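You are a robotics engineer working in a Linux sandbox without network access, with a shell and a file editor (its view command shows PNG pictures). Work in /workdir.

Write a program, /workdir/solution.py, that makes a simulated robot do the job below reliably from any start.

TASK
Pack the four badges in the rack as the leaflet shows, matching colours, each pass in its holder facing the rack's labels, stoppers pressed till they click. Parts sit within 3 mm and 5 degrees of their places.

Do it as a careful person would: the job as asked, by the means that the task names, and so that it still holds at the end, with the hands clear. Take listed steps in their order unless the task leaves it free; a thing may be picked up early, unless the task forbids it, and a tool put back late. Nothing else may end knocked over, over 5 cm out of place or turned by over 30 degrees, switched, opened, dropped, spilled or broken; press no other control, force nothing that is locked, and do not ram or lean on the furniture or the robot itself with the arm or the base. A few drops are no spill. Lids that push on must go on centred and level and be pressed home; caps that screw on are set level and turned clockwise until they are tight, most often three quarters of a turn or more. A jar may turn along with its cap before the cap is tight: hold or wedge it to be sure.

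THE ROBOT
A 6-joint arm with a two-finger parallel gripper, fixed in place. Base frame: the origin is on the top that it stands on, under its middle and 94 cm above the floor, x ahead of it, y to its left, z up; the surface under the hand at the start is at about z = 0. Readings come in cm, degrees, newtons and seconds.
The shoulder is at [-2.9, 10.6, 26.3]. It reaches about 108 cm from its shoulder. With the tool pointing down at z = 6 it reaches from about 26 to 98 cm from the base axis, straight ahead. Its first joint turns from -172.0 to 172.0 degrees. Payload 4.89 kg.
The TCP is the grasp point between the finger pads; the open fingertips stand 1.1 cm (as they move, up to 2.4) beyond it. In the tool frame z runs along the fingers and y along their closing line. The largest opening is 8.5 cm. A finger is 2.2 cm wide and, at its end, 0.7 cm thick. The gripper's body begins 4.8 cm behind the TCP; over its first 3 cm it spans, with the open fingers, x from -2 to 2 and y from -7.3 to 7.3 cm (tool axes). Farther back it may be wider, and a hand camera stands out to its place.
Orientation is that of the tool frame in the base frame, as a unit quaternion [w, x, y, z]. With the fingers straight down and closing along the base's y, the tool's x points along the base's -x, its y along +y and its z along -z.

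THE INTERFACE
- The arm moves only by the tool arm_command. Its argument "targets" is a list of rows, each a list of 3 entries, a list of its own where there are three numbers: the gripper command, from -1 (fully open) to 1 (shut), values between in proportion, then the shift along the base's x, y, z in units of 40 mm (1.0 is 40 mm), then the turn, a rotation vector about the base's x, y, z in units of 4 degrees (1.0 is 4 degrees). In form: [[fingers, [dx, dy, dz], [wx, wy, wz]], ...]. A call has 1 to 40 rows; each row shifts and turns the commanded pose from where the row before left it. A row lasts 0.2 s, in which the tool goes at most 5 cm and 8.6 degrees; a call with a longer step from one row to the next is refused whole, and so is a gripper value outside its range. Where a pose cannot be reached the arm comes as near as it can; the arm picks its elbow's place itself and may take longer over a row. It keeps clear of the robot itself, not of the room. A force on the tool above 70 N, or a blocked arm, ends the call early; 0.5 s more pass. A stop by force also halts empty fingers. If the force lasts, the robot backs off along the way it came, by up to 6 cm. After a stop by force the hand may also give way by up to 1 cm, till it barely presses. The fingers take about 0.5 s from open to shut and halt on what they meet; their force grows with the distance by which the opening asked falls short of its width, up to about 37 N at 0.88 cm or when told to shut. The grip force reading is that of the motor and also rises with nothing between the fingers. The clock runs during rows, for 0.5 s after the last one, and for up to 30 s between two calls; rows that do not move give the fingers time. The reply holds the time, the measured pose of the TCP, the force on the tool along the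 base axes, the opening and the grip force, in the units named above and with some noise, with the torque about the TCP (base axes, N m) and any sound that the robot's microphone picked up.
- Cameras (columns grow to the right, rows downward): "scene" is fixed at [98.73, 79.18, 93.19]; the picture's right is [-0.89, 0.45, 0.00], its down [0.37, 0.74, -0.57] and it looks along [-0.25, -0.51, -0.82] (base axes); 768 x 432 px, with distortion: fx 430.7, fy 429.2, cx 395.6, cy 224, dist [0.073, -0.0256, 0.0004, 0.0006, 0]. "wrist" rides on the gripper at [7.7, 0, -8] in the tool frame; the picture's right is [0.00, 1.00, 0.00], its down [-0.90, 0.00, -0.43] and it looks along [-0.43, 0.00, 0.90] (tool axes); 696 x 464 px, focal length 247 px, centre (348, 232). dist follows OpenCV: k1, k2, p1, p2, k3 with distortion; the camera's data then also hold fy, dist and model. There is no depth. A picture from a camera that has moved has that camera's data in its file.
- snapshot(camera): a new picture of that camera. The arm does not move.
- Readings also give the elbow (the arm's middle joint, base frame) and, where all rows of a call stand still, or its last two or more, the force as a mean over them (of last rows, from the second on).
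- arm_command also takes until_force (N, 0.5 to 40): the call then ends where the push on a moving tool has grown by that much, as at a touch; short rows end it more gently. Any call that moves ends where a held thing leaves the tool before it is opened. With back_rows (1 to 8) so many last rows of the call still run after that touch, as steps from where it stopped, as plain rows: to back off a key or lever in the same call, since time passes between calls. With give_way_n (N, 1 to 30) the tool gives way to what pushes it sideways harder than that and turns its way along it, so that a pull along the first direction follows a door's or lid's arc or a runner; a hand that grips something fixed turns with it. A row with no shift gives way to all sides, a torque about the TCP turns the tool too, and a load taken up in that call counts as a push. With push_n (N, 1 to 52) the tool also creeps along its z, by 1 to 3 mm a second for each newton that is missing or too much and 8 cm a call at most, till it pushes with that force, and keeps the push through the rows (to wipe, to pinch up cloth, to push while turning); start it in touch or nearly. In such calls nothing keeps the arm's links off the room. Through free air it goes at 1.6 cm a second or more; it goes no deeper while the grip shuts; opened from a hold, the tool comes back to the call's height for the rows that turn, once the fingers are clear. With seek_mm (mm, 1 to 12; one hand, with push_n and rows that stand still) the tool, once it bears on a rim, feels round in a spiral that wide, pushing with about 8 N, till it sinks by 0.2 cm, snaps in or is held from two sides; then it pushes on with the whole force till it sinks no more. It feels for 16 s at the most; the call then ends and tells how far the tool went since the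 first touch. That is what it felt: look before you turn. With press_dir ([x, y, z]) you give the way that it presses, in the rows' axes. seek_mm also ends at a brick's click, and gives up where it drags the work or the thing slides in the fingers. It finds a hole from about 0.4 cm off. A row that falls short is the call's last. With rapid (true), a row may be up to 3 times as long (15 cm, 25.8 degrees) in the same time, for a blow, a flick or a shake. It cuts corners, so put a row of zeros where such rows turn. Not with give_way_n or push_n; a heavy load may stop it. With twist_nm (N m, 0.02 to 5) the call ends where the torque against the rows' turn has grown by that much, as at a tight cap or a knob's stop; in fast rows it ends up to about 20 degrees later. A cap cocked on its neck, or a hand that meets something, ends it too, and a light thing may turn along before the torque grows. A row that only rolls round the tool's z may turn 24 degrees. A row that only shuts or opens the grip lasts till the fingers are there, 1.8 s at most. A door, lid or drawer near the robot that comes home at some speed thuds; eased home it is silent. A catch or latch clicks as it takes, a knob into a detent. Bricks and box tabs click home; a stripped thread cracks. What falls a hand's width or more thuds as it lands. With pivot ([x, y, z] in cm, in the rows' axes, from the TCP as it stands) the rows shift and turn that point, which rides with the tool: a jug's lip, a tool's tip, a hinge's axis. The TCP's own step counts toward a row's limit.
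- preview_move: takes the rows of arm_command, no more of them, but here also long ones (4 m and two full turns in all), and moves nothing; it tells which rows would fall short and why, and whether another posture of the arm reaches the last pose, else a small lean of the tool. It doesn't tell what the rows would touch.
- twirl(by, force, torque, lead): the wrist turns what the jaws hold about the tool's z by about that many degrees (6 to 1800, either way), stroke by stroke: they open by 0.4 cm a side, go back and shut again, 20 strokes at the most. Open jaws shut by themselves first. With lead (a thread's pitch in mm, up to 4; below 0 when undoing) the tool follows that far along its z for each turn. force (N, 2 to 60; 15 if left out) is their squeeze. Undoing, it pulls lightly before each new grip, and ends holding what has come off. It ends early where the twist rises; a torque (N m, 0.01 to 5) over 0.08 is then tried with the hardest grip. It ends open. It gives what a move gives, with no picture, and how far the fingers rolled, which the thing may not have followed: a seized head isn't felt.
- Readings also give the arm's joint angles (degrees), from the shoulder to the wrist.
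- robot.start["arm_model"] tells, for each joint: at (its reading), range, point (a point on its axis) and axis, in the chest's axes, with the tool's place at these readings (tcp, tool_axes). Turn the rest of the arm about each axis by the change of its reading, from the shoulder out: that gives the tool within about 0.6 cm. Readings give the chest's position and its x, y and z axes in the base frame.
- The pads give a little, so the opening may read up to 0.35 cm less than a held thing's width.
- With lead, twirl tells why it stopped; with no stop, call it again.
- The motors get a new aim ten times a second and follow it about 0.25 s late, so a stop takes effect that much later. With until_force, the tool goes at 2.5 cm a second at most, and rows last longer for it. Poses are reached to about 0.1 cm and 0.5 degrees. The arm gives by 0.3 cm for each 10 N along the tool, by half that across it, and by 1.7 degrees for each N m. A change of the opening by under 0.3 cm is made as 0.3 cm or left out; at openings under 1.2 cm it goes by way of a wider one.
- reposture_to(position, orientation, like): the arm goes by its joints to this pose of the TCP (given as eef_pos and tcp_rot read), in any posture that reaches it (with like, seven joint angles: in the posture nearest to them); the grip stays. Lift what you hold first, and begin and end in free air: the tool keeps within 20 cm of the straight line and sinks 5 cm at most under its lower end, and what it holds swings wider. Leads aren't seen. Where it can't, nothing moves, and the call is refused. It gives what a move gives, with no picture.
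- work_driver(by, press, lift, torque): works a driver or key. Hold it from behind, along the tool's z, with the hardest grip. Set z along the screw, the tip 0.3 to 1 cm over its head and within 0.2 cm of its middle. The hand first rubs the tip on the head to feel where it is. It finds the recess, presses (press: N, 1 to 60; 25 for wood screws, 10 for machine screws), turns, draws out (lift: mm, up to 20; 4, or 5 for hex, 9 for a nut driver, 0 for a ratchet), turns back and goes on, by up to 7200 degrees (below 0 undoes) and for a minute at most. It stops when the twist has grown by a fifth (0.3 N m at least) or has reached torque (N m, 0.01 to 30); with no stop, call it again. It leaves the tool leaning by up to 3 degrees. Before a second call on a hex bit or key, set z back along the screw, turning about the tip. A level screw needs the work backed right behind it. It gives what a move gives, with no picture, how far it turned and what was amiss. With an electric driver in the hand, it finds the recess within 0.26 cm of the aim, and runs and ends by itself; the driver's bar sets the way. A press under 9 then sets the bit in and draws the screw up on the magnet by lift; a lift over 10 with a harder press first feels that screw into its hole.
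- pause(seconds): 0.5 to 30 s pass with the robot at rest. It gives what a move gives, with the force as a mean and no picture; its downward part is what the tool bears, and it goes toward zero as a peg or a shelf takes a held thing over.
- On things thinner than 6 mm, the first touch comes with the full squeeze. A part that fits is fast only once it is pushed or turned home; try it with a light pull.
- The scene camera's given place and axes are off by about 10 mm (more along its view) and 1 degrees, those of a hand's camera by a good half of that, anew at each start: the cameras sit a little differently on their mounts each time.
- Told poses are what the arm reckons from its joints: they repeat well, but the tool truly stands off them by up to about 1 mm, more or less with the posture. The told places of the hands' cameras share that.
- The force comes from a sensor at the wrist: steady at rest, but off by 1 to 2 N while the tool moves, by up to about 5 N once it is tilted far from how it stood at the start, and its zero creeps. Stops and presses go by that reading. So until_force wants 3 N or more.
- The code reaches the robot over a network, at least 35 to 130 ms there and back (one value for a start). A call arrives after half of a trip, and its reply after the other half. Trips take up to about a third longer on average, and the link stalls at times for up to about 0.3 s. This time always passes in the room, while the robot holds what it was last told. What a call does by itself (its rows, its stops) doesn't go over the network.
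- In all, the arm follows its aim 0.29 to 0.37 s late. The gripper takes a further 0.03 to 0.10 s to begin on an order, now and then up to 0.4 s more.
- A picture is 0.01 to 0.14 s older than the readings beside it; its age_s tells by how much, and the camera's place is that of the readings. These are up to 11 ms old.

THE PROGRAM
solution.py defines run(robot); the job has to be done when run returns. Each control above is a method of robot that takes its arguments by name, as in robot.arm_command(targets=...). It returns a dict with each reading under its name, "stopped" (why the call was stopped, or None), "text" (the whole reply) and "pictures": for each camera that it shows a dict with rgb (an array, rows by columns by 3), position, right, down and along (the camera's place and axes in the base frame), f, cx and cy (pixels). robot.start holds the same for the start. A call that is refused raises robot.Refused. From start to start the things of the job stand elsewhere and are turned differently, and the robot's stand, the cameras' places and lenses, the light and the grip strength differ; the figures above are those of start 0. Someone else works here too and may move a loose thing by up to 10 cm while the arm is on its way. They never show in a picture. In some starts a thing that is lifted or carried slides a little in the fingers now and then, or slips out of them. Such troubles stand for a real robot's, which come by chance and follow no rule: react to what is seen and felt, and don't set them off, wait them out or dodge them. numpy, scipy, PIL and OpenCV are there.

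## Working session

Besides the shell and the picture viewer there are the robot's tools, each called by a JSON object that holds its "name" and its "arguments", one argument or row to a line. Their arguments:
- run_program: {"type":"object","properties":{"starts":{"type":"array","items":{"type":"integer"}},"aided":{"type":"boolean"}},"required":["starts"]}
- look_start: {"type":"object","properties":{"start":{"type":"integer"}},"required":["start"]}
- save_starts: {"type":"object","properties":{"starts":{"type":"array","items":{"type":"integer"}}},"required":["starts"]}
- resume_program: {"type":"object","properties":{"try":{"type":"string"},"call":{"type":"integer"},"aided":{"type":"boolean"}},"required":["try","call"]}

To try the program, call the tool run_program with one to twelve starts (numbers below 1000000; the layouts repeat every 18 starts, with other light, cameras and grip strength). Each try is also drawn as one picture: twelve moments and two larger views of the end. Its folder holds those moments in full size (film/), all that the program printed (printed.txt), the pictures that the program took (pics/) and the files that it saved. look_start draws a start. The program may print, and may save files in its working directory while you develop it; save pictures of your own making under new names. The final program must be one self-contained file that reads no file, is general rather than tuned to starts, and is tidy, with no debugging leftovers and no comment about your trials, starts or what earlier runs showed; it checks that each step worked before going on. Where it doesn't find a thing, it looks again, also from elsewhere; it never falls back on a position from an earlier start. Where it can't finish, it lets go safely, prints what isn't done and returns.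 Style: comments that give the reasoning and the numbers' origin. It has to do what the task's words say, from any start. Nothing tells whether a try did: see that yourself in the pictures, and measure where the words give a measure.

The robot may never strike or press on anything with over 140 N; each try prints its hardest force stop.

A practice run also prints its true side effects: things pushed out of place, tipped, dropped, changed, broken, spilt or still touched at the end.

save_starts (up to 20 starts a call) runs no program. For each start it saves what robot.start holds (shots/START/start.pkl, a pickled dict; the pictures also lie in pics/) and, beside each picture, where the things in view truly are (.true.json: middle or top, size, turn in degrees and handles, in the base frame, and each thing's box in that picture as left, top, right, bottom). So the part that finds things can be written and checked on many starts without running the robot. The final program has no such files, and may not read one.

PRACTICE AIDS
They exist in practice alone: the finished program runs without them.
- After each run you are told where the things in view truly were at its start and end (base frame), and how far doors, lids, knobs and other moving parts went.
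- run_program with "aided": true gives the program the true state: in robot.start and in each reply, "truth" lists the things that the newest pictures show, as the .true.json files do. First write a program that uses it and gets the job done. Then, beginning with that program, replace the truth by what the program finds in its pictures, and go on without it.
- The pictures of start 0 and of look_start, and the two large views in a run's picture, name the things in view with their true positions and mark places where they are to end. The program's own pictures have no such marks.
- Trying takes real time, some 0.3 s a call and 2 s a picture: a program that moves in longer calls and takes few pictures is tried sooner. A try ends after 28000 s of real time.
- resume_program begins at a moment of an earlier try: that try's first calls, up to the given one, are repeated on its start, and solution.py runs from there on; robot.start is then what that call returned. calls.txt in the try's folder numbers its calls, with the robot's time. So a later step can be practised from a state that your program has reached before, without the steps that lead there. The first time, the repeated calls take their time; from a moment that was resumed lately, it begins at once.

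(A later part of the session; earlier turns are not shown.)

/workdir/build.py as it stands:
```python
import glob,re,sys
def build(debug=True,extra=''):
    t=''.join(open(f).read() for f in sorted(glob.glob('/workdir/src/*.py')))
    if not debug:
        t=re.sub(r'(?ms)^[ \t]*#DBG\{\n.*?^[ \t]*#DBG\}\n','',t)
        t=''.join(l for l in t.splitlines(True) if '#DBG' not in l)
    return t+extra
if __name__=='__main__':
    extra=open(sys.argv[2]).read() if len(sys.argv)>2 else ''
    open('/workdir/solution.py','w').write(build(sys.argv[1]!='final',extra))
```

View /workdir/v/a.png

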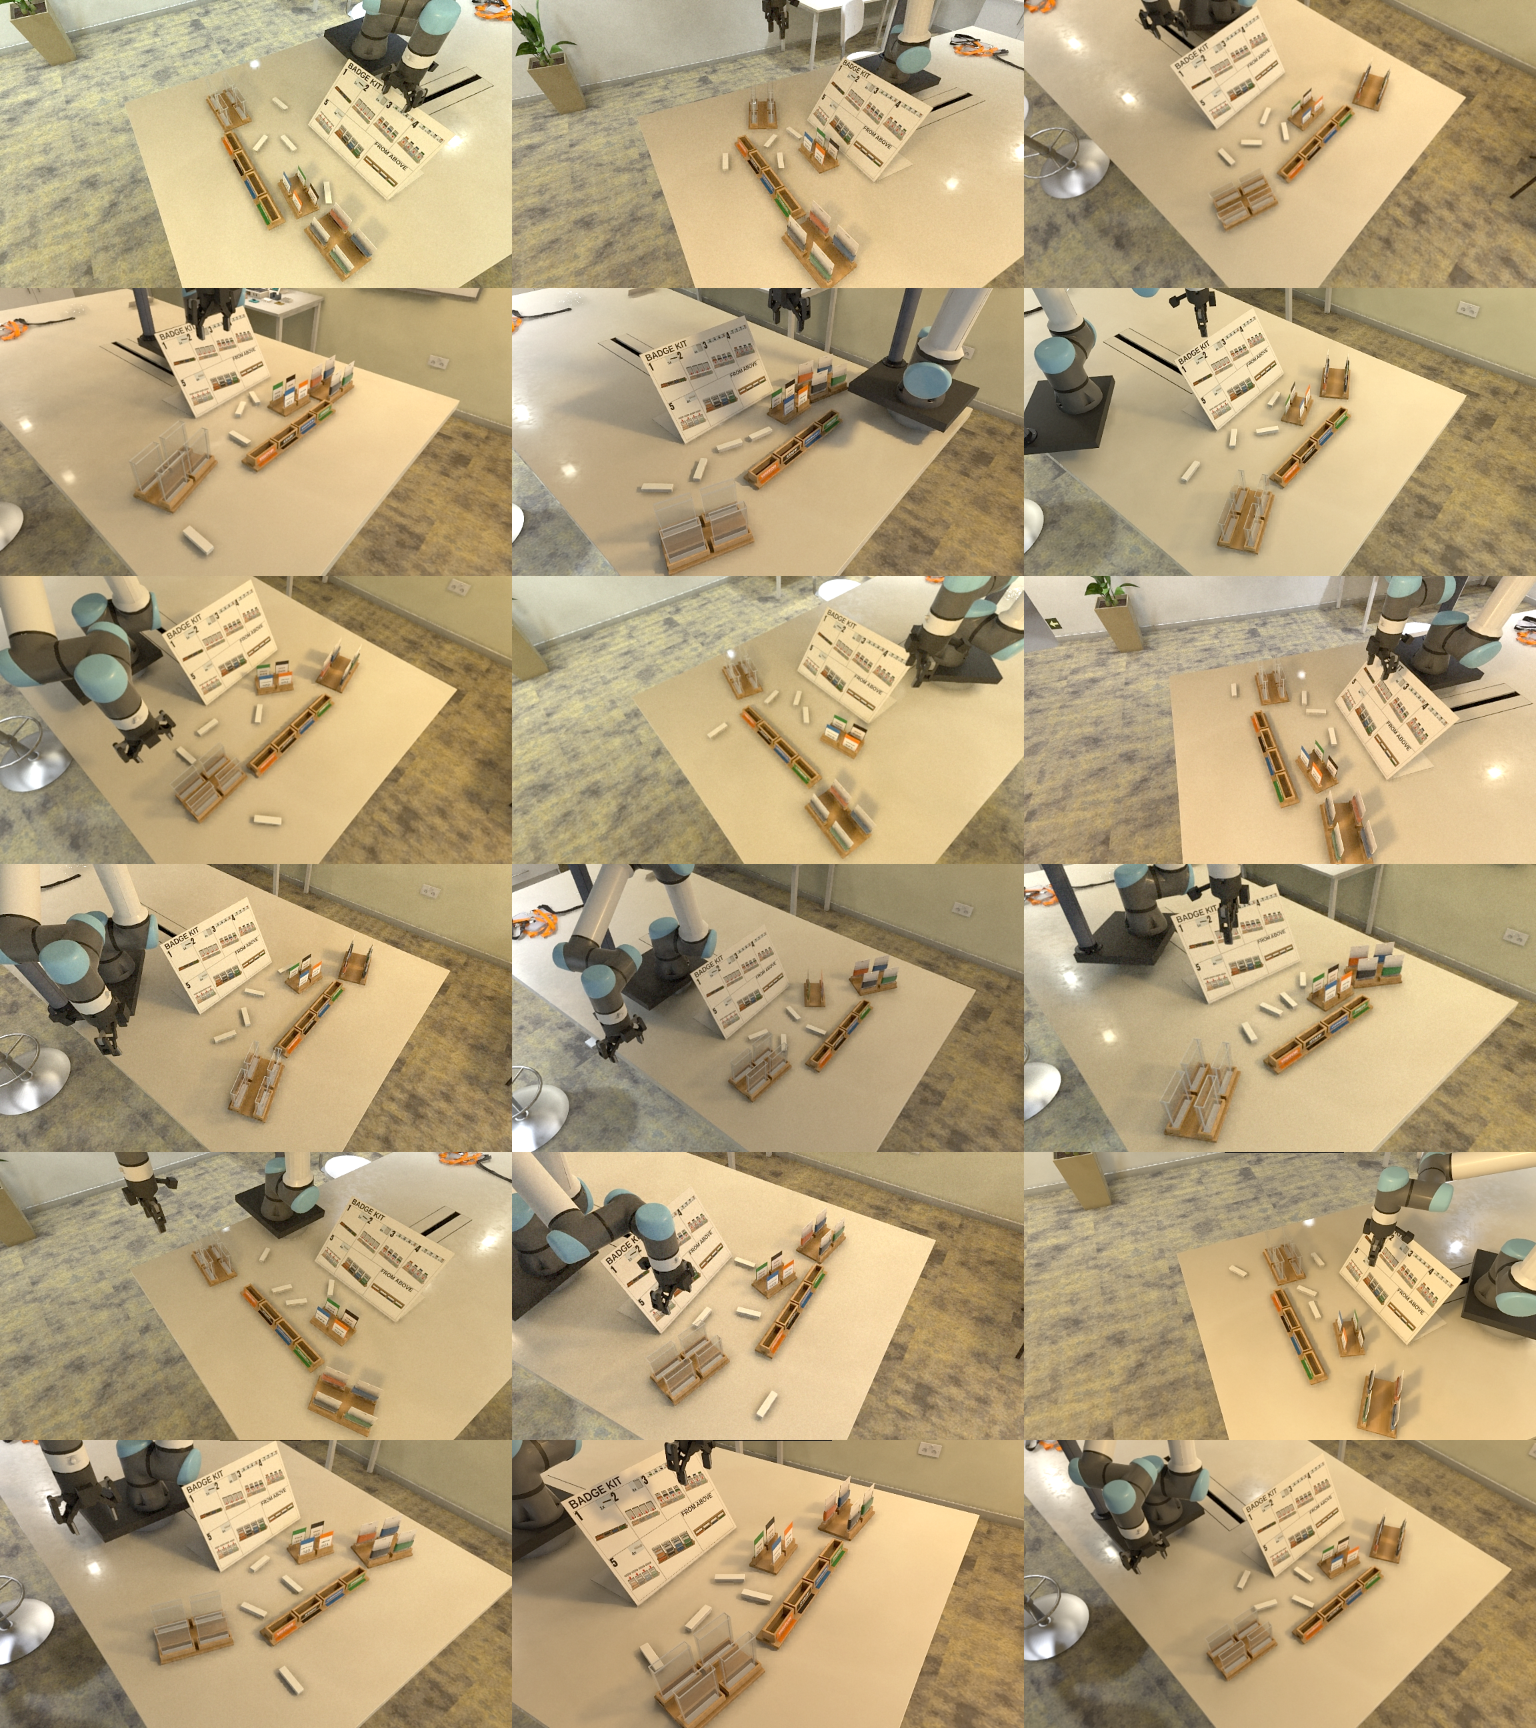

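```bash
cd /workdir; ls; wc -l src/*.py; python build.py final; wc solution.py; awk 'length>120' solution.py | head; grep -n -i -E "DBG|log\(|truth|pickle|open\(" solution.py | head -20; python -m py_compile solution.py && echo ok
```

```text
build.py
data
dev
pics
runs
shots
solution.py
src
start0
v
   143 src/a_base.py
   150 src/b_shapes.py
   444 src/c_vision.py
   166 src/d_reach.py
   142 src/dd_fallen.py
   135 src/e_arm.py
   484 src/f_kit.py
   681 src/g_pack.py
  2345 total
  2239  15354 117373 solution.py
369:        """0 to 1.  Wood's log(red / green) lies about 0.2 above that of the table and the floor."""
370:        warm = cv2.GaussianBlur(2 * np.log(self.image[..., 0] / self.image[..., 1]), (0, 0), 1)
691:    return [(weight, np.log(np.median(view.colours(points[seen]), 0) / view.white))
697:    return [(weight, np.log([view.colours(line) for line in points]).std(1).mean())
1140:# log(red / green), log(blue / green) and log lightness against the table, as the wrist camera shows them.
1173:    return sum(weight * front * np.sign(limit) * np.clip(2 * np.log(spread / abs(limit)), -1, 1) for front in (1, -1)
ok
```

{"name": "run_program", "arguments": {
  "starts": [208,209,210,211,212,213,214,215,216,217,218,219]
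}}

```text
start 208: the program ran to its end; ended at 872 s after 340 calls; force stops 0; side effects: none; picture: runs/058_start208/film.png
truly, at the start (base frame, cm): clear badge sleeve middle [69.7, -20.6, 6.8], turned 85.0 degrees; orange lanyard bundle middle [69.2, 54.2, 6.2], turned 55.0 degrees; visitor pass middle [58.8, 37.6, 5.3], turned 126.0 degrees; clear badge sleeve middle [70.7, -10.0, 6.8], turned 85.0 degrees; black lanyard bundle middle [76.1, 49.4, 6.2], turned 55.0 degrees; staff pass middle [53.9, 34.1, 5.3], turned 126.0 degrees; clear badge sleeve middle [62.1, -19.8, 6.8], turned 85.0 degrees; blue lanyard bundle middle [74.7, 62.0, 6.2], turned 55.0 degrees; contractor pass middle [63.3, 31.4, 5.3], turned 126.0 degrees; clear badge sleeve middle [63.1, -9.3, 6.8], turned 85.0 degrees; green lanyard bundle middle [81.6, 57.2, 6.2], turned 55.0 degrees; press pass middle [58.6, 28.1, 5.3], turned 126.0 degrees; sleeve stopper middle [58.3, 17.2, 0.9], turned 161.0 degrees; sleeve stopper middle [71.0, 15.1, 0.9], turned -171.0 degrees; sleeve stopper middle [54.2, -1.2, 0.9], turned -114.0 degrees; sleeve stopper middle [64.8, 1.7, 0.9], turned 129.0 degrees
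truly, at the end (base frame, cm): clear badge sleeve middle [80.1, 14.8, 7.0], turned 90.0 degrees; orange lanyard bundle middle [80.1, 4.3, 6.7], turned 90.0 degrees; clear badge sleeve middle [80.1, 4.3, 7.0], turned 90.0 degrees; black lanyard bundle middle [80.1, 14.8, 6.7], turned 90.0 degrees; clear badge sleeve middle [80.1, 25.2, 7.0], turned 90.0 degrees; blue lanyard bundle middle [80.1, 25.1, 6.7], turned 90.0 degrees; clear badge sleeve middle [80.1, 35.6, 7.0], turned 90.0 degrees; sleeve stopper middle [80.1, 25.2, 13.1], turned 90.0 degrees; sleeve stopper middle [80.1, 35.6, 13.1], turned -90.0 degrees; sleeve stopper middle [80.1, 4.3, 13.1], turned -90.0 degrees; sleeve stopper middle [80.1, 14.8, 13.1], turned 90.0 degrees; badge packing rack middle [80.1, 20.0, 2.0], turned 90.0 degrees; sleeve stand middle [66.4, -14.9, 1.4], turned 85.0 degrees
All four badges are packed.

start 209: the program ran to its end; ended at 953 s after 371 calls; force stops 0; side effects: none; picture: runs/058_start209/film.png
truly, at the start (base frame, cm): clear badge sleeve middle [47.0, -78.1, 6.8], turned 83.0 degrees; orange lanyard bundle middle [88.0, -11.7, 6.2], turned 14.0 degrees; visitor pass middle [82.3, -26.9, 5.3], turned 44.0 degrees; clear badge sleeve middle [48.2, -67.5, 6.8], turned 83.0 degrees; black lanyard bundle middle [90.0, -19.9, 6.2], turned 14.0 degrees; staff pass middle [78.1, -22.6, 5.3], turned 44.0 degrees; clear badge sleeve middle [39.4, -77.1, 6.8], turned 83.0 degrees; blue lanyard bundle middle [97.3, -9.4, 6.2], turned 14.0 degrees; contractor pass middle [76.9, -32.3, 5.3], turned 44.0 degrees; clear badge sleeve middle [40.7, -66.6, 6.8], turned 83.0 degrees; green lanyard bundle middle [99.4, -17.6, 6.2], turned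 14.0 degrees; press pass middle [72.9, -28.1, 5.3], turned 44.0 degrees; sleeve stopper middle [67.7, -19.3, 0.9], turned -88.0 degrees; sleeve stopper middle [63.0, -31.5, 0.9], turned -54.0 degrees; sleeve stopper middle [57.5, -36.5, 0.9], turned -31.0 degrees; sleeve stopper middle [51.7, -47.7, 0.9], turned 120.0 degrees
truly, at the end (base frame, cm): clear badge sleeve middle [70.7, -49.7, 7.0], turned 45.0 degrees; orange lanyard bundle middle [63.4, -57.0, 6.7], turned 45.0 degrees; clear badge sleeve middle [78.0, -42.4, 7.0], turned 45.0 degrees; black lanyard bundle middle [70.7, -49.7, 6.7], turned 45.0 degrees; clear badge sleeve middle [63.3, -57.1, 7.0], turned 45.0 degrees; blue lanyard bundle middle [78.0, -42.3, 6.7], turned 45.0 degrees; clear badge sleeve middle [85.4, -35.0, 7.0], turned 45.0 degrees; green lanyard bundle middle [85.4, -35.0, 6.7], turned 45.0 degrees; sleeve stopper middle [70.7, -49.7, 13.1], turned -135.0 degrees; sleeve stopper middle [63.3, -57.1, 13.1], turned -135.0 degrees; sleeve stopper middle [85.4, -35.0, 13.1], turned 45.0 degrees; sleeve stopper middle [78.0, -42.4, 13.1], turned -135.0 degrees; badge packing rack middle [74.3, -46.0, 2.0], turned 45.0 degrees; sleeve stand middle [43.8, -72.3, 1.4], turned 83.0 degrees; pass stand middle [77.6, -27.5, 1.6], turned 45.0 degrees
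Setback: a part slipped out of the fingers
All four badges are packed.

start 210: the program ran to its end; ended at 853 s after 339 calls; force stops 0; side effects: none; picture: runs/058_start210/film.png
truly, at the start (base frame, cm): clear badge sleeve middle [46.9, -1.6, 6.8], turned 83.0 degrees; orange lanyard bundle middle [41.0, 73.2, 6.2], turned 118.0 degrees; visitor pass middle [26.6, 61.5, 5.3], turned 99.0 degrees; clear badge sleeve middle [48.2, 8.9, 6.8], turned 83.0 degrees; black lanyard bundle middle [48.4, 77.2, 6.2], turned 118.0 degrees; staff pass middle [20.6, 60.6, 5.3], turned 99.0 degrees; clear badge sleeve middle [39.4, -0.7, 6.8], turned 83.0 degrees; blue lanyard bundle middle [36.4, 81.7, 6.2], turned 118.0 degrees; contractor pass middle [27.7, 54.0, 5.3], turned 99.0 degrees; clear badge sleeve middle [40.6, 9.8, 6.8], turned 83.0 degrees; green lanyard bundle middle [43.8, 85.7, 6.2], turned 118.0 degrees; press pass middle [22.0, 53.1, 5.3], turned 99.0 degrees; sleeve stopper middle [28.2, 41.1, 0.9], turned 153.0 degrees; sleeve stopper middle [28.5, 32.4, 0.9], turned -18.0 degrees; sleeve stopper middle [22.2, 12.4, 0.9], turned 31.0 degrees; sleeve stopper middle [12.1, 43.8, 0.9], turned 40.0 degrees
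truly, at the end (base frame, cm): clear badge sleeve middle [40.1, 39.8, 7.0], turned 90.0 degrees; orange lanyard bundle middle [40.2, 29.4, 6.7], turned 90.0 degrees; visitor pass middle [40.2, 29.4, 6.2], turned 90.0 degrees; clear badge sleeve middle [40.1, 29.4, 7.0], turned 90.0 degrees; black lanyard bundle middle [40.2, 39.9, 6.7], turned 90.0 degrees; staff pass middle [40.2, 39.8, 6.2], turned 89.0 degrees; clear badge sleeve middle [40.2, 60.7, 7.0], turned 90.0 degrees; blue lanyard bundle middle [40.1, 50.2, 6.7], turned 90.0 degrees; contractor pass middle [40.1, 50.2, 6.2], turned 90.0 degrees; clear badge sleeve middle [40.1, 50.3, 7.0], turned 90.0 degrees; green lanyard bundle middle [40.1, 60.7, 6.7], turned 90.0 degrees; press pass middle [40.2, 60.7, 6.2], turned 90.0 degrees; sleeve stopper middle [40.2, 60.7, 13.1], turned 90.0 degrees; sleeve stopper middle [40.1, 50.3, 13.1], turned -90.0 degrees; sleeve stopper middle [40.1, 29.4, 13.1], turned 90.0 degrees; sleeve stopper middle [40.1, 39.8, 13.1], turned 90.0 degrees
All four badges are packed.

start 211: the program ran to its end; ended at 906 s after 362 calls; force stops 0; side effects: none; picture: runs/058_start211/film.png
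truly, at the start (base frame, cm): clear badge sleeve middle [70.5, -12.7, 6.8], turned 74.0 degrees; orange lanyard bundle middle [74.8, 60.3, 6.2], turned 82.0 degrees; visitor pass middle [77.1, 40.5, 5.3], turned 72.0 degrees; clear badge sleeve middle [73.4, -2.5, 6.8], turned 74.0 degrees; black lanyard bundle middle [83.1, 59.1, 6.2], turned 82.0 degrees; staff pass middle [71.3, 42.3, 5.3], turned 72.0 degrees; clear badge sleeve middle [63.2, -10.7, 6.8], turned 74.0 degrees; blue lanyard bundle middle [76.1, 69.8, 6.2], turned 82.0 degrees; contractor pass middle [74.8, 33.3, 5.3], turned 72.0 degrees; clear badge sleeve middle [66.1, -0.5, 6.8], turned 74.0 degrees; green lanyard bundle middle [84.4, 68.6, 6.2], turned 82.0 degrees; press pass middle [69.3, 35.0, 5.3], turned 72.0 degrees; sleeve stopper middle [59.2, 39.7, 0.9], turned 4.0 degrees; sleeve stopper middle [94.6, -5.3, 0.9], turned -93.0 degrees; sleeve stopper middle [72.7, 20.3, 0.9], turned 13.0 degrees; sleeve stopper middle [60.1, 10.9, 0.9], turned -90.0 degrees
truly, at the end (base frame, cm): clear badge sleeve middle [85.1, 14.4, 7.0], turned 90.0 degrees; orange lanyard bundle middle [85.1, 14.4, 6.7], turned 90.0 degrees; clear badge sleeve middle [85.2, 45.6, 7.0], turned 90.0 degrees; black lanyard bundle middle [85.0, 24.9, 6.7], turned 90.0 degrees; clear badge sleeve middle [85.1, 35.2, 7.0], turned 90.0 degrees; blue lanyard bundle middle [85.1, 35.2, 6.7], turned 90.0 degrees; clear badge sleeve middle [85.1, 24.8, 7.0], turned 90.0 degrees; green lanyard bundle middle [85.1, 45.6, 6.7], turned 90.0 degrees; sleeve stopper middle [85.1, 24.8, 13.1], turned -90.0 degrees; sleeve stopper middle [85.1, 35.2, 13.1], turned -90.0 degrees; sleeve stopper middle [85.2, 45.6, 13.1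], turned 90.0 degrees; sleeve stopper middle [85.1, 14.4, 13.1], turned -90.0 degrees; badge packing rack middle [85.1, 30.0, 2.0], turned 90.0 degrees; pass stand middle [73.1, 37.7, 1.6], turned 72.0 degrees; sleeve stand middle [68.3, -6.6, 1.4], turned 74.0 degrees
All four badges are packed.

start 212: the program ran to its end; ended at 896 s after 353 calls; force stops 0; side effects: none; picture: runs/058_start212/film.png
truly, at the start (base frame, cm): clear badge sleeve middle [93.0, 7.1, 6.8], turned 134.0 degrees; orange lanyard bundle middle [28.3, 48.5, 6.2], turned 98.0 degrees; visitor pass middle [49.6, 38.0, 5.3], turned 120.0 degrees; clear badge sleeve middle [85.6, 14.7, 6.8], turned 134.0 degrees; black lanyard bundle middle [36.6, 49.6, 6.2], turned 98.0 degrees; staff pass middle [44.5, 34.9, 5.3], turned 120.0 degrees; clear badge sleeve middle [87.5, 1.8, 6.8], turned 134.0 degrees; blue lanyard bundle middle [26.9, 58.0, 6.2], turned 98.0 degrees; contractor pass middle [53.5, 31.4, 5.3], turned 120.0 degrees; clear badge sleeve middle [80.1, 9.4, 6.8], turned 134.0 degrees; green lanyard bundle middle [35.2, 59.2, 6.2], turned 98.0 degrees; press pass middle [48.5, 28.5, 5.3], turned 120.0 degrees; sleeve stopper middle [102.3, 19.9, 0.9], turned 169.0 degrees; sleeve stopper middle [71.5, 18.6, 0.9], turned 174.0 degrees; sleeve stopper middle [65.0, 26.4, 0.9], turned 132.0 degrees; sleeve stopper middle [74.2, 0.1, 0.9], turned -38.0 degrees
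truly, at the end (base frame, cm): clear badge sleeve middle [56.2, 49.9, 7.0], turned 135.0 degrees; orange lanyard bundle middle [78.3, 27.9, 6.7], turned 134.0 degrees; visitor pass middle [78.2, 28.0, 6.2], turned 135.0 degrees; clear badge sleeve middle [70.9, 35.3, 7.0], turned 135.0 degrees; black lanyard bundle middle [70.9, 35.3, 6.7], turned 135.0 degrees; staff pass middle [70.9, 35.3, 6.2], turned 135.0 degrees; clear badge sleeve middle [63.6, 42.6, 7.0], turned 135.0 degrees; blue lanyard bundle middle [63.6, 42.6, 6.7], turned 135.0 degrees; contractor pass middle [63.7, 42.5, 6.2], turned 134.0 degrees; clear badge sleeve middle [78.3, 27.9, 7.0], turned 135.0 degrees; green lanyard bundle middle [56.2, 49.9, 6.7], turned 135.0 degrees; press pass middle [56.2, 49.9, 6.2], turned 135.0 degrees; sleeve stopper middle [56.2, 49.9, 13.1], turned -45.0 degrees; sleeve stopper middle [70.9, 35.3, 13.1], turned 135.0 degrees; sleeve stopper middle [78.3, 27.9, 13.1], turned 135.0 degrees; sleeve stopper middle [63.6, 42.6, 13.1], turned -45.0 degrees
All four badges are packed.

start 213: the program ran to its end; ended at 863 s after 340 calls; force stops 0; side effects: none; picture: runs/058_start213/film.png
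truly, at the start (base frame, cm): clear badge sleeve middle [62.8, -23.4, 6.8], turned 70.0 degrees; orange lanyard bundle middle [66.1, 52.3, 6.2], turned 73.0 degrees; visitor pass middle [59.2, 38.7, 5.3], turned 77.0 degrees; clear badge sleeve middle [66.5, -13.4, 6.8], turned 70.0 degrees; black lanyard bundle middle [74.1, 49.8, 6.2], turned 73.0 degrees; staff pass middle [53.3, 40.1, 5.3], turned 77.0 degrees; clear badge sleeve middle [55.7, -20.7, 6.8], turned 70.0 degrees; blue lanyard bundle middle [69.0, 61.4, 6.2], turned 73.0 degrees; contractor pass middle [57.4, 31.3, 5.3], turned 77.0 degrees; clear badge sleeve middle [59.4, -10.8, 6.8], turned 70.0 degrees; green lanyard bundle middle [77.0, 58.9, 6.2], turned 73.0 degrees; press pass middle [51.8, 32.6, 5.3], turned 77.0 degrees; sleeve stopper middle [89.5, -4.6, 0.9], turned 176.0 degrees; sleeve stopper middle [49.9, 16.7, 0.9], turned 101.0 degrees; sleeve stopper middle [64.1, 19.0, 0.9], turned -180.0 degrees; sleeve stopper middle [64.7, 2.4, 0.9], turned -159.0 degrees
truly, at the end (base frame, cm): clear badge sleeve middle [75.1, 4.4, 7.0], turned 90.0 degrees; orange lanyard bundle middle [75.2, 4.4, 6.7], turned 90.0 degrees; clear badge sleeve middle [75.1, 14.8, 7.0], turned 90.0 degrees; black lanyard bundle middle [75.1, 14.8, 6.7], turned 90.0 degrees; clear badge sleeve middle [75.1, 35.6, 7.0], turned 90.0 degrees; blue lanyard bundle middle [75.1, 25.3, 6.7], turned 90.0 degrees; clear badge sleeve middle [75.1, 25.2, 7.0], turned 90.0 degrees; green lanyard bundle middle [75.2, 35.5, 6.7], turned 90.0 degrees; sleeve stopper middle [75.1, 4.4, 13.1], turned -90.0 degrees; sleeve stopper middle [75.1, 25.2, 13.1], turned 90.0 degrees; sleeve stopper middle [75.1, 35.6, 13.1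], turned -90.0 degrees; sleeve stopper middle [75.1, 14.8, 13.1], turned -90.0 degrees; badge packing rack middle [75.1, 20.0, 2.0], turned 90.0 degrees; sleeve stand middle [61.1, -17.1, 1.4], turned 70.0 degrees
All four badges are packed.

start 214: the program ran to its end; ended at 1017 s after 399 calls; force stops 0; side effects: none; picture: runs/058_start214/film.png
truly, at the start (base frame, cm): clear badge sleeve middle [82.6, -22.5, 6.8], turned 77.0 degrees; orange lanyard bundle middle [77.3, 51.3, 6.2], turned 86.0 degrees; visitor pass middle [72.6, 32.4, 5.3], turned 93.0 degrees; clear badge sleeve middle [85.0, -12.2, 6.8], turned 77.0 degrees; black lanyard bundle middle [85.7, 50.7, 6.2], turned 86.0 degrees; staff pass middle [66.6, 32.1, 5.3], turned 93.0 degrees; clear badge sleeve middle [75.2, -20.7, 6.8], turned 77.0 degrees; blue lanyard bundle middle [77.9, 60.8, 6.2], turned 86.0 degrees; contractor pass middle [72.9, 24.8, 5.3], turned 93.0 degrees; clear badge sleeve middle [77.6, -10.4, 6.8], turned 77.0 degrees; green lanyard bundle middle [86.3, 60.3, 6.2], turned 86.0 degrees; press pass middle [67.2, 24.5, 5.3], turned 93.0 degrees; sleeve stopper middle [64.4, 13.0, 0.9], turned 30.0 degrees; sleeve stopper middle [66.0, -3.0, 0.9], turned 90.0 degrees; sleeve stopper middle [64.2, -17.8, 0.9], turned 159.0 degrees; sleeve stopper middle [74.8, 10.8, 0.9], turned -170.0 degrees
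truly, at the end (base frame, cm): clear badge sleeve middle [85.1, 14.8, 7.0], turned 90.0 degrees; orange lanyard bundle middle [85.1, 4.7, 6.7], turned 90.0 degrees; visitor pass middle [85.1, 4.6, 6.2], turned 90.0 degrees; clear badge sleeve middle [85.2, 4.5, 7.0], turned 90.0 degrees; black lanyard bundle middle [85.2, 14.8, 6.7], turned 90.0 degrees; staff pass middle [85.2, 14.9, 6.2], turned 91.0 degrees; clear badge sleeve middle [85.2, 35.6, 7.0], turned 90.0 degrees; blue lanyard bundle middle [85.1, 25.2, 6.7], turned 91.0 degrees; contractor pass middle [85.1, 25.2, 6.2], turned 91.0 degrees; clear badge sleeve middle [85.1, 25.3, 7.0], turned 90.0 degrees; green lanyard bundle middle [85.1, 35.8, 6.7], turned 90.0 degrees; press pass middle [85.1, 35.8, 6.2], turned 90.0 degrees; sleeve stopper middle [85.1, 25.3, 13.1], turned 90.0 degrees; sleeve stopper middle [85.1, 14.8, 13.1], turned 90.0 degrees; sleeve stopper middle [85.2, 4.5, 13.1], turned -90.0 degrees; sleeve stopper middle [85.2, 35.6, 13.1], turned -90.0 degrees
Setback: a part slipped out of the fingers
All four badges are packed.

start 215: the program ran to its end; ended at 932 s after 384 calls; force stops 0; side effects: none; picture: runs/058_start215/film.png
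truly, at the start (base frame, cm): clear badge sleeve middle [73.7, -18.3, 6.8], turned 87.0 degrees; orange lanyard bundle middle [72.0, 54.4, 6.2], turned 120.0 degrees; visitor pass middle [70.3, 41.7, 5.3], turned 81.0 degrees; clear badge sleeve middle [74.3, -7.8, 6.8], turned 87.0 degrees; black lanyard bundle middle [79.3, 58.6, 6.2], turned 120.0 degrees; staff pass middle [64.4, 42.7, 5.3], turned 81.0 degrees; clear badge sleeve middle [66.1, -17.9, 6.8], turned 87.0 degrees; blue lanyard bundle middle [67.3, 62.8, 6.2], turned 120.0 degrees; contractor pass middle [69.1, 34.2, 5.3], turned 81.0 degrees; clear badge sleeve middle [66.7, -7.3, 6.8], turned 87.0 degrees; green lanyard bundle middle [74.6, 66.9, 6.2], turned 120.0 degrees; press pass middle [63.5, 35.1, 5.3], turned 81.0 degrees; sleeve stopper middle [62.5, 4.3, 0.9], turned 68.0 degrees; sleeve stopper middle [48.2, 5.7, 0.9], turned 119.0 degrees; sleeve stopper middle [61.8, 24.1, 0.9], turned 6.0 degrees; sleeve stopper middle [70.7, 15.3, 0.9], turned 19.0 degrees
truly, at the end (base frame, cm): clear badge sleeve middle [80.1, 19.8, 7.0], turned 90.0 degrees; orange lanyard bundle middle [80.1, 9.5, 6.7], turned 90.0 degrees; visitor pass middle [80.1, 9.4, 6.2], turned 90.0 degrees; clear badge sleeve middle [80.1, 9.4, 7.0], turned 90.0 degrees; black lanyard bundle middle [80.1, 19.9, 6.7], turned 90.0 degrees; staff pass middle [80.1, 20.0, 6.2], turned 90.0 degrees; clear badge sleeve middle [80.1, 30.2, 7.0], turned 90.0 degrees; blue lanyard bundle middle [80.0, 30.3, 6.7], turned 90.0 degrees; contractor pass middle [80.0, 30.3, 6.2], turned 90.0 degrees; clear badge sleeve middle [80.2, 40.6, 7.0], turned 90.0 degrees; green lanyard bundle middle [80.1, 40.6, 6.7], turned 90.0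 degrees; press pass middle [80.1, 40.5, 6.2], turned 90.0 degrees; sleeve stopper middle [80.1, 19.8, 13.1], turned 90.0 degrees; sleeve stopper middle [80.1, 9.4, 13.1], turned 90.0 degrees; sleeve stopper middle [80.1, 30.2, 13.1], turned 90.0 degrees; sleeve stopper middle [80.2, 40.6, 13.1], turned 90.0 degrees
Setback: a part slipped out of the fingers
All four badges are packed.

start 216: the program ran to its end; ended at 861 s after 340 calls; force stops 0; side effects: none; picture: runs/058_start216/film.png
truly, at the start (base frame, cm): clear badge sleeve middle [78.4, -9.5, 6.8], turned 91.0 degrees; orange lanyard bundle middle [62.5, 59.5, 6.2], turned 97.0 degrees; visitor pass middle [71.5, 48.5, 5.3], turned 87.0 degrees; clear badge sleeve middle [78.1, 1.1, 6.8], turned 91.0 degrees; black lanyard bundle middle [70.9, 60.4, 6.2], turned 97.0 degrees; staff pass middle [65.5, 48.8, 5.3], turned 87.0 degrees; clear badge sleeve middle [70.8, -9.7, 6.8], turned 91.0 degrees; blue lanyard bundle middle [61.4, 69.0, 6.2], turned 97.0 degrees; contractor pass middle [71.1, 40.9, 5.3], turned 87.0 degrees; clear badge sleeve middle [70.5, 0.9, 6.8], turned 91.0 degrees; green lanyard bundle middle [69.8, 70.0, 6.2], turned 97.0 degrees; press pass middle [65.3, 41.2, 5.3], turned 87.0 degrees; sleeve stopper middle [58.9, 48.8, 0.9], turned -118.0 degrees; sleeve stopper middle [52.9, 3.4, 0.9], turned 103.0 degrees; sleeve stopper middle [60.2, 23.7, 0.9], turned -83.0 degrees; sleeve stopper middle [70.1, 18.6, 0.9], turned 31.0 degrees
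truly, at the end (base frame, cm): clear badge sleeve middle [80.1, 14.4, 7.0], turned 90.0 degrees; clear badge sleeve middle [80.1, 24.9, 7.0], turned 90.0 degrees; black lanyard bundle middle [80.1, 24.7, 6.7], turned 90.0 degrees; clear badge sleeve middle [80.1, 35.2, 7.0], turned 90.0 degrees; clear badge sleeve middle [80.1, 45.7, 7.0], turned 90.0 degrees; green lanyard bundle middle [80.1, 45.6, 6.7], turned 90.0 degrees; sleeve stopper middle [80.1, 24.9, 13.1], turned -90.0 degrees; sleeve stopper middle [80.1, 14.4, 13.1], turned 90.0 degrees; sleeve stopper middle [80.1, 35.2, 13.1], turned -90.0 degrees; sleeve stopper middle [80.1, 45.7, 13.1], turned 90.0 degrees; badge packing rack middle [80.1, 30.0, 2.0], turned 90.0 degrees; sleeve stand middle [74.4, -4.3, 1.4], turned 91.0 degrees; pass stand middle [68.4, 44.9, 1.6], turned 87.0 degrees
All four badges are packed.

start 217: the program ran to its end; ended at 933 s after 370 calls; force stops 0; side effects: none; picture: runs/058_start217/film.png
truly, at the start (base frame, cm): clear badge sleeve middle [69.7, -20.5, 6.8], turned 64.0 degrees; orange lanyard bundle middle [82.3, 47.5, 6.2], turned 96.0 degrees; visitor pass middle [65.9, 25.2, 5.3], turned 89.0 degrees; clear badge sleeve middle [74.4, -11.0, 6.8], turned 64.0 degrees; black lanyard bundle middle [90.6, 48.5, 6.2], turned 96.0 degrees; staff pass middle [59.9, 25.3, 5.3], turned 89.0 degrees; clear badge sleeve middle [62.9, -17.1, 6.8], turned 64.0 degrees; blue lanyard bundle middle [81.2, 57.1, 6.2], turned 96.0 degrees; contractor pass middle [65.7, 17.6, 5.3], turned 89.0 degrees; clear badge sleeve middle [67.6, -7.6, 6.8], turned 64.0 degrees; green lanyard bundle middle [89.5, 58.0, 6.2], turned 96.0 degrees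; press pass middle [60.0, 17.7, 5.3], turned 89.0 degrees; sleeve stopper middle [77.1, 16.9, 0.9], turned -115.0 degrees; sleeve stopper middle [95.2, 7.3, 0.9], turned -112.0 degrees; sleeve stopper middle [63.7, 5.3, 0.9], turned -82.0 degrees; sleeve stopper middle [74.9, 5.2, 0.9], turned 33.0 degrees
truly, at the end (base frame, cm): clear badge sleeve middle [85.2, 14.8, 7.0], turned 90.0 degrees; orange lanyard bundle middle [85.1, 4.4, 6.7], turned 90.0 degrees; clear badge sleeve middle [85.2, 4.4, 7.0], turned 90.0 degrees; black lanyard bundle middle [85.1, 14.9, 6.7], turned 90.0 degrees; staff pass middle [85.1, 14.8, 6.2], turned 90.0 degrees; clear badge sleeve middle [85.2, 35.6, 7.0], turned 90.0 degrees; blue lanyard bundle middle [85.1, 25.2, 6.7], turned 90.0 degrees; contractor pass middle [85.1, 25.2, 6.2], turned 90.0 degrees; clear badge sleeve middle [85.2, 25.2, 7.0], turned 90.0 degrees; green lanyard bundle middle [85.1, 35.7, 6.7], turned 90.0 degrees; press pass middle [85.1, 35.6, 6.2], turned 90.0 degrees; sleeve stopper middle [85.2, 4.4, 13.1], turned -90.0 degrees; sleeve stopper middle [85.2, 25.2, 13.1], turned -90.0 degrees; sleeve stopper middle [85.2, 14.8, 13.1], turned -90.0 degrees; sleeve stopper middle [85.2, 35.6, 13.1], turned 90.0 degrees; badge packing rack middle [85.1, 20.0, 2.0], turned 90.0 degrees
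All four badges are packed.

start 218: the program ran to its end; ended at 912 s after 362 calls; force stops 0; side effects: none; picture: runs/058_start218/film.png
truly, at the start (base frame, cm): clear badge sleeve middle [103.5, 6.9, 6.8], turned 115.0 degrees; orange lanyard bundle middle [52.4, 59.1, 6.2], turned 155.0 degrees; visitor pass middle [59.7, 40.2, 5.3], turned 135.0 degrees; clear badge sleeve middle [99.1, 16.5, 6.8], turned 115.0 degrees; black lanyard bundle middle [56.0, 66.7, 6.2], turned 155.0 degrees; staff pass middle [55.5, 35.9, 5.3], turned 135.0 degrees; clear badge sleeve middle [96.7, 3.7, 6.8], turned 115.0 degrees; blue lanyard bundle middle [43.7, 63.3, 6.2], turned 155.0 degrees; contractor pass middle [65.1, 34.9, 5.3], turned 135.0 degrees; clear badge sleeve middle [92.2, 13.3, 6.8], turned 115.0 degrees; green lanyard bundle middle [47.4, 70.8, 6.2], turned 155.0 degrees; press pass middle [61.1, 30.7, 5.3], turned 135.0 degrees; sleeve stopper middle [73.4, 12.1, 0.9], turned -94.0 degrees; sleeve stopper middle [79.2, 2.3, 0.9], turned 41.0 degrees; sleeve stopper middle [68.9, 25.9, 0.9], turned -173.0 degrees; sleeve stopper middle [60.9, 17.9, 0.9], turned -20.0 degrees
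truly, at the end (base frame, cm): clear badge sleeve middle [63.4, 50.0, 7.0], turned 135.0 degrees; orange lanyard bundle middle [85.5, 27.9, 6.7], turned 135.0 degrees; visitor pass middle [85.5, 27.9, 6.2], turned 136.0 degrees; clear badge sleeve middle [70.7, 42.6, 7.0], turned 135.0 degrees; black lanyard bundle middle [78.2, 35.4, 6.7], turned 135.0 degrees; staff pass middle [78.2, 35.3, 6.2], turned 135.0 degrees; clear badge sleeve middle [78.1, 35.3, 7.0], turned 135.0 degrees; blue lanyard bundle middle [70.7, 42.7, 6.7], turned 135.0 degrees; contractor pass middle [70.6, 42.7, 6.2], turned 135.0 degrees; clear badge sleeve middle [85.4, 27.9, 7.0], turned 135.0 degrees; green lanyard bundle middle [63.5, 50.0, 6.7], turned 135.0 degrees; press pass middle [63.5, 50.0, 6.2], turned 134.0 degrees; sleeve stopper middle [85.4, 27.9, 13.1], turned -45.0 degrees; sleeve stopper middle [63.4, 50.0, 13.1], turned 135.0 degrees; sleeve stopper middle [78.1, 35.3, 13.1], turned 135.0 degrees; sleeve stopper middle [70.7, 42.6, 13.1], turned -45.0 degrees
All four badges are packed.

start 219: the program ran to its end; ended at 953 s after 399 calls; force stops 0; side effects: none; picture: runs/058_start219/film.png
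truly, at the start (base frame, cm): clear badge sleeve middle [68.7, -61.6, 6.8], turned 106.0 degrees; orange lanyard bundle middle [64.1, 8.4, 6.2], turned 91.0 degrees; visitor pass middle [65.6, -2.4, 5.3], turned 87.0 degrees; clear badge sleeve middle [65.7, -51.4, 6.8], turned 106.0 degrees; black lanyard bundle middle [72.5, 8.6, 6.2], turned 91.0 degrees; staff pass middle [59.6, -2.1, 5.3], turned 87.0 degrees; clear badge sleeve middle [61.4, -63.7, 6.8], turned 106.0 degrees; blue lanyard bundle middle [63.9, 18.0, 6.2], turned 91.0 degrees; contractor pass middle [65.2, -10.0, 5.3], turned 87.0 degrees; clear badge sleeve middle [58.4, -53.5, 6.8], turned 106.0 degrees; green lanyard bundle middle [72.2, 18.2, 6.2], turned 91.0 degrees; press pass middle [59.5, -9.7, 5.3], turned 87.0 degrees; sleeve stopper middle [64.0, -34.0, 0.9], turned 0.0 degrees; sleeve stopper middle [50.5, -12.5, 0.9], turned -29.0 degrees; sleeve stopper middle [52.1, -21.5, 0.9], turned -59.0 degrees; sleeve stopper middle [83.4, -66.8, 0.9], turned -179.0 degrees
truly, at the end (base frame, cm): clear badge sleeve middle [75.0, -4.5, 7.0], turned 90.0 degrees; orange lanyard bundle middle [75.1, -35.6, 6.7], turned 90.0 degrees; clear badge sleeve middle [75.1, -25.2, 7.0], turned 90.0 degrees; black lanyard bundle middle [75.1, -25.0, 6.7], turned 90.0 degrees; staff pass middle [75.1, -25.1, 6.2], turned 89.0 degrees; clear badge sleeve middle [75.1, -14.8, 7.0], turned 90.0 degrees; blue lanyard bundle middle [75.1, -14.7, 6.7], turned 90.0 degrees; contractor pass middle [75.1, -14.7, 6.2], turned 90.0 degrees; clear badge sleeve middle [75.1, -35.7, 7.0], turned 90.0 degrees; green lanyard bundle middle [75.0, -4.4, 6.7], turned 90.0 degrees; sleeve stopper middle [75.1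, -35.7, 13.1], turned 90.0 degrees; sleeve stopper middle [75.1, -14.8, 13.1], turned -90.0 degrees; sleeve stopper middle [75.1, -25.2, 13.1], turned -90.0 degrees; sleeve stopper middle [75.0, -4.5, 13.1], turned -90.0 degrees; pass stand middle [62.6, -6.1, 1.6], turned 87.0 degrees; badge packing rack middle [75.1, -20.0, 2.0], turned 90.0 degrees
All four badges are packed.
```

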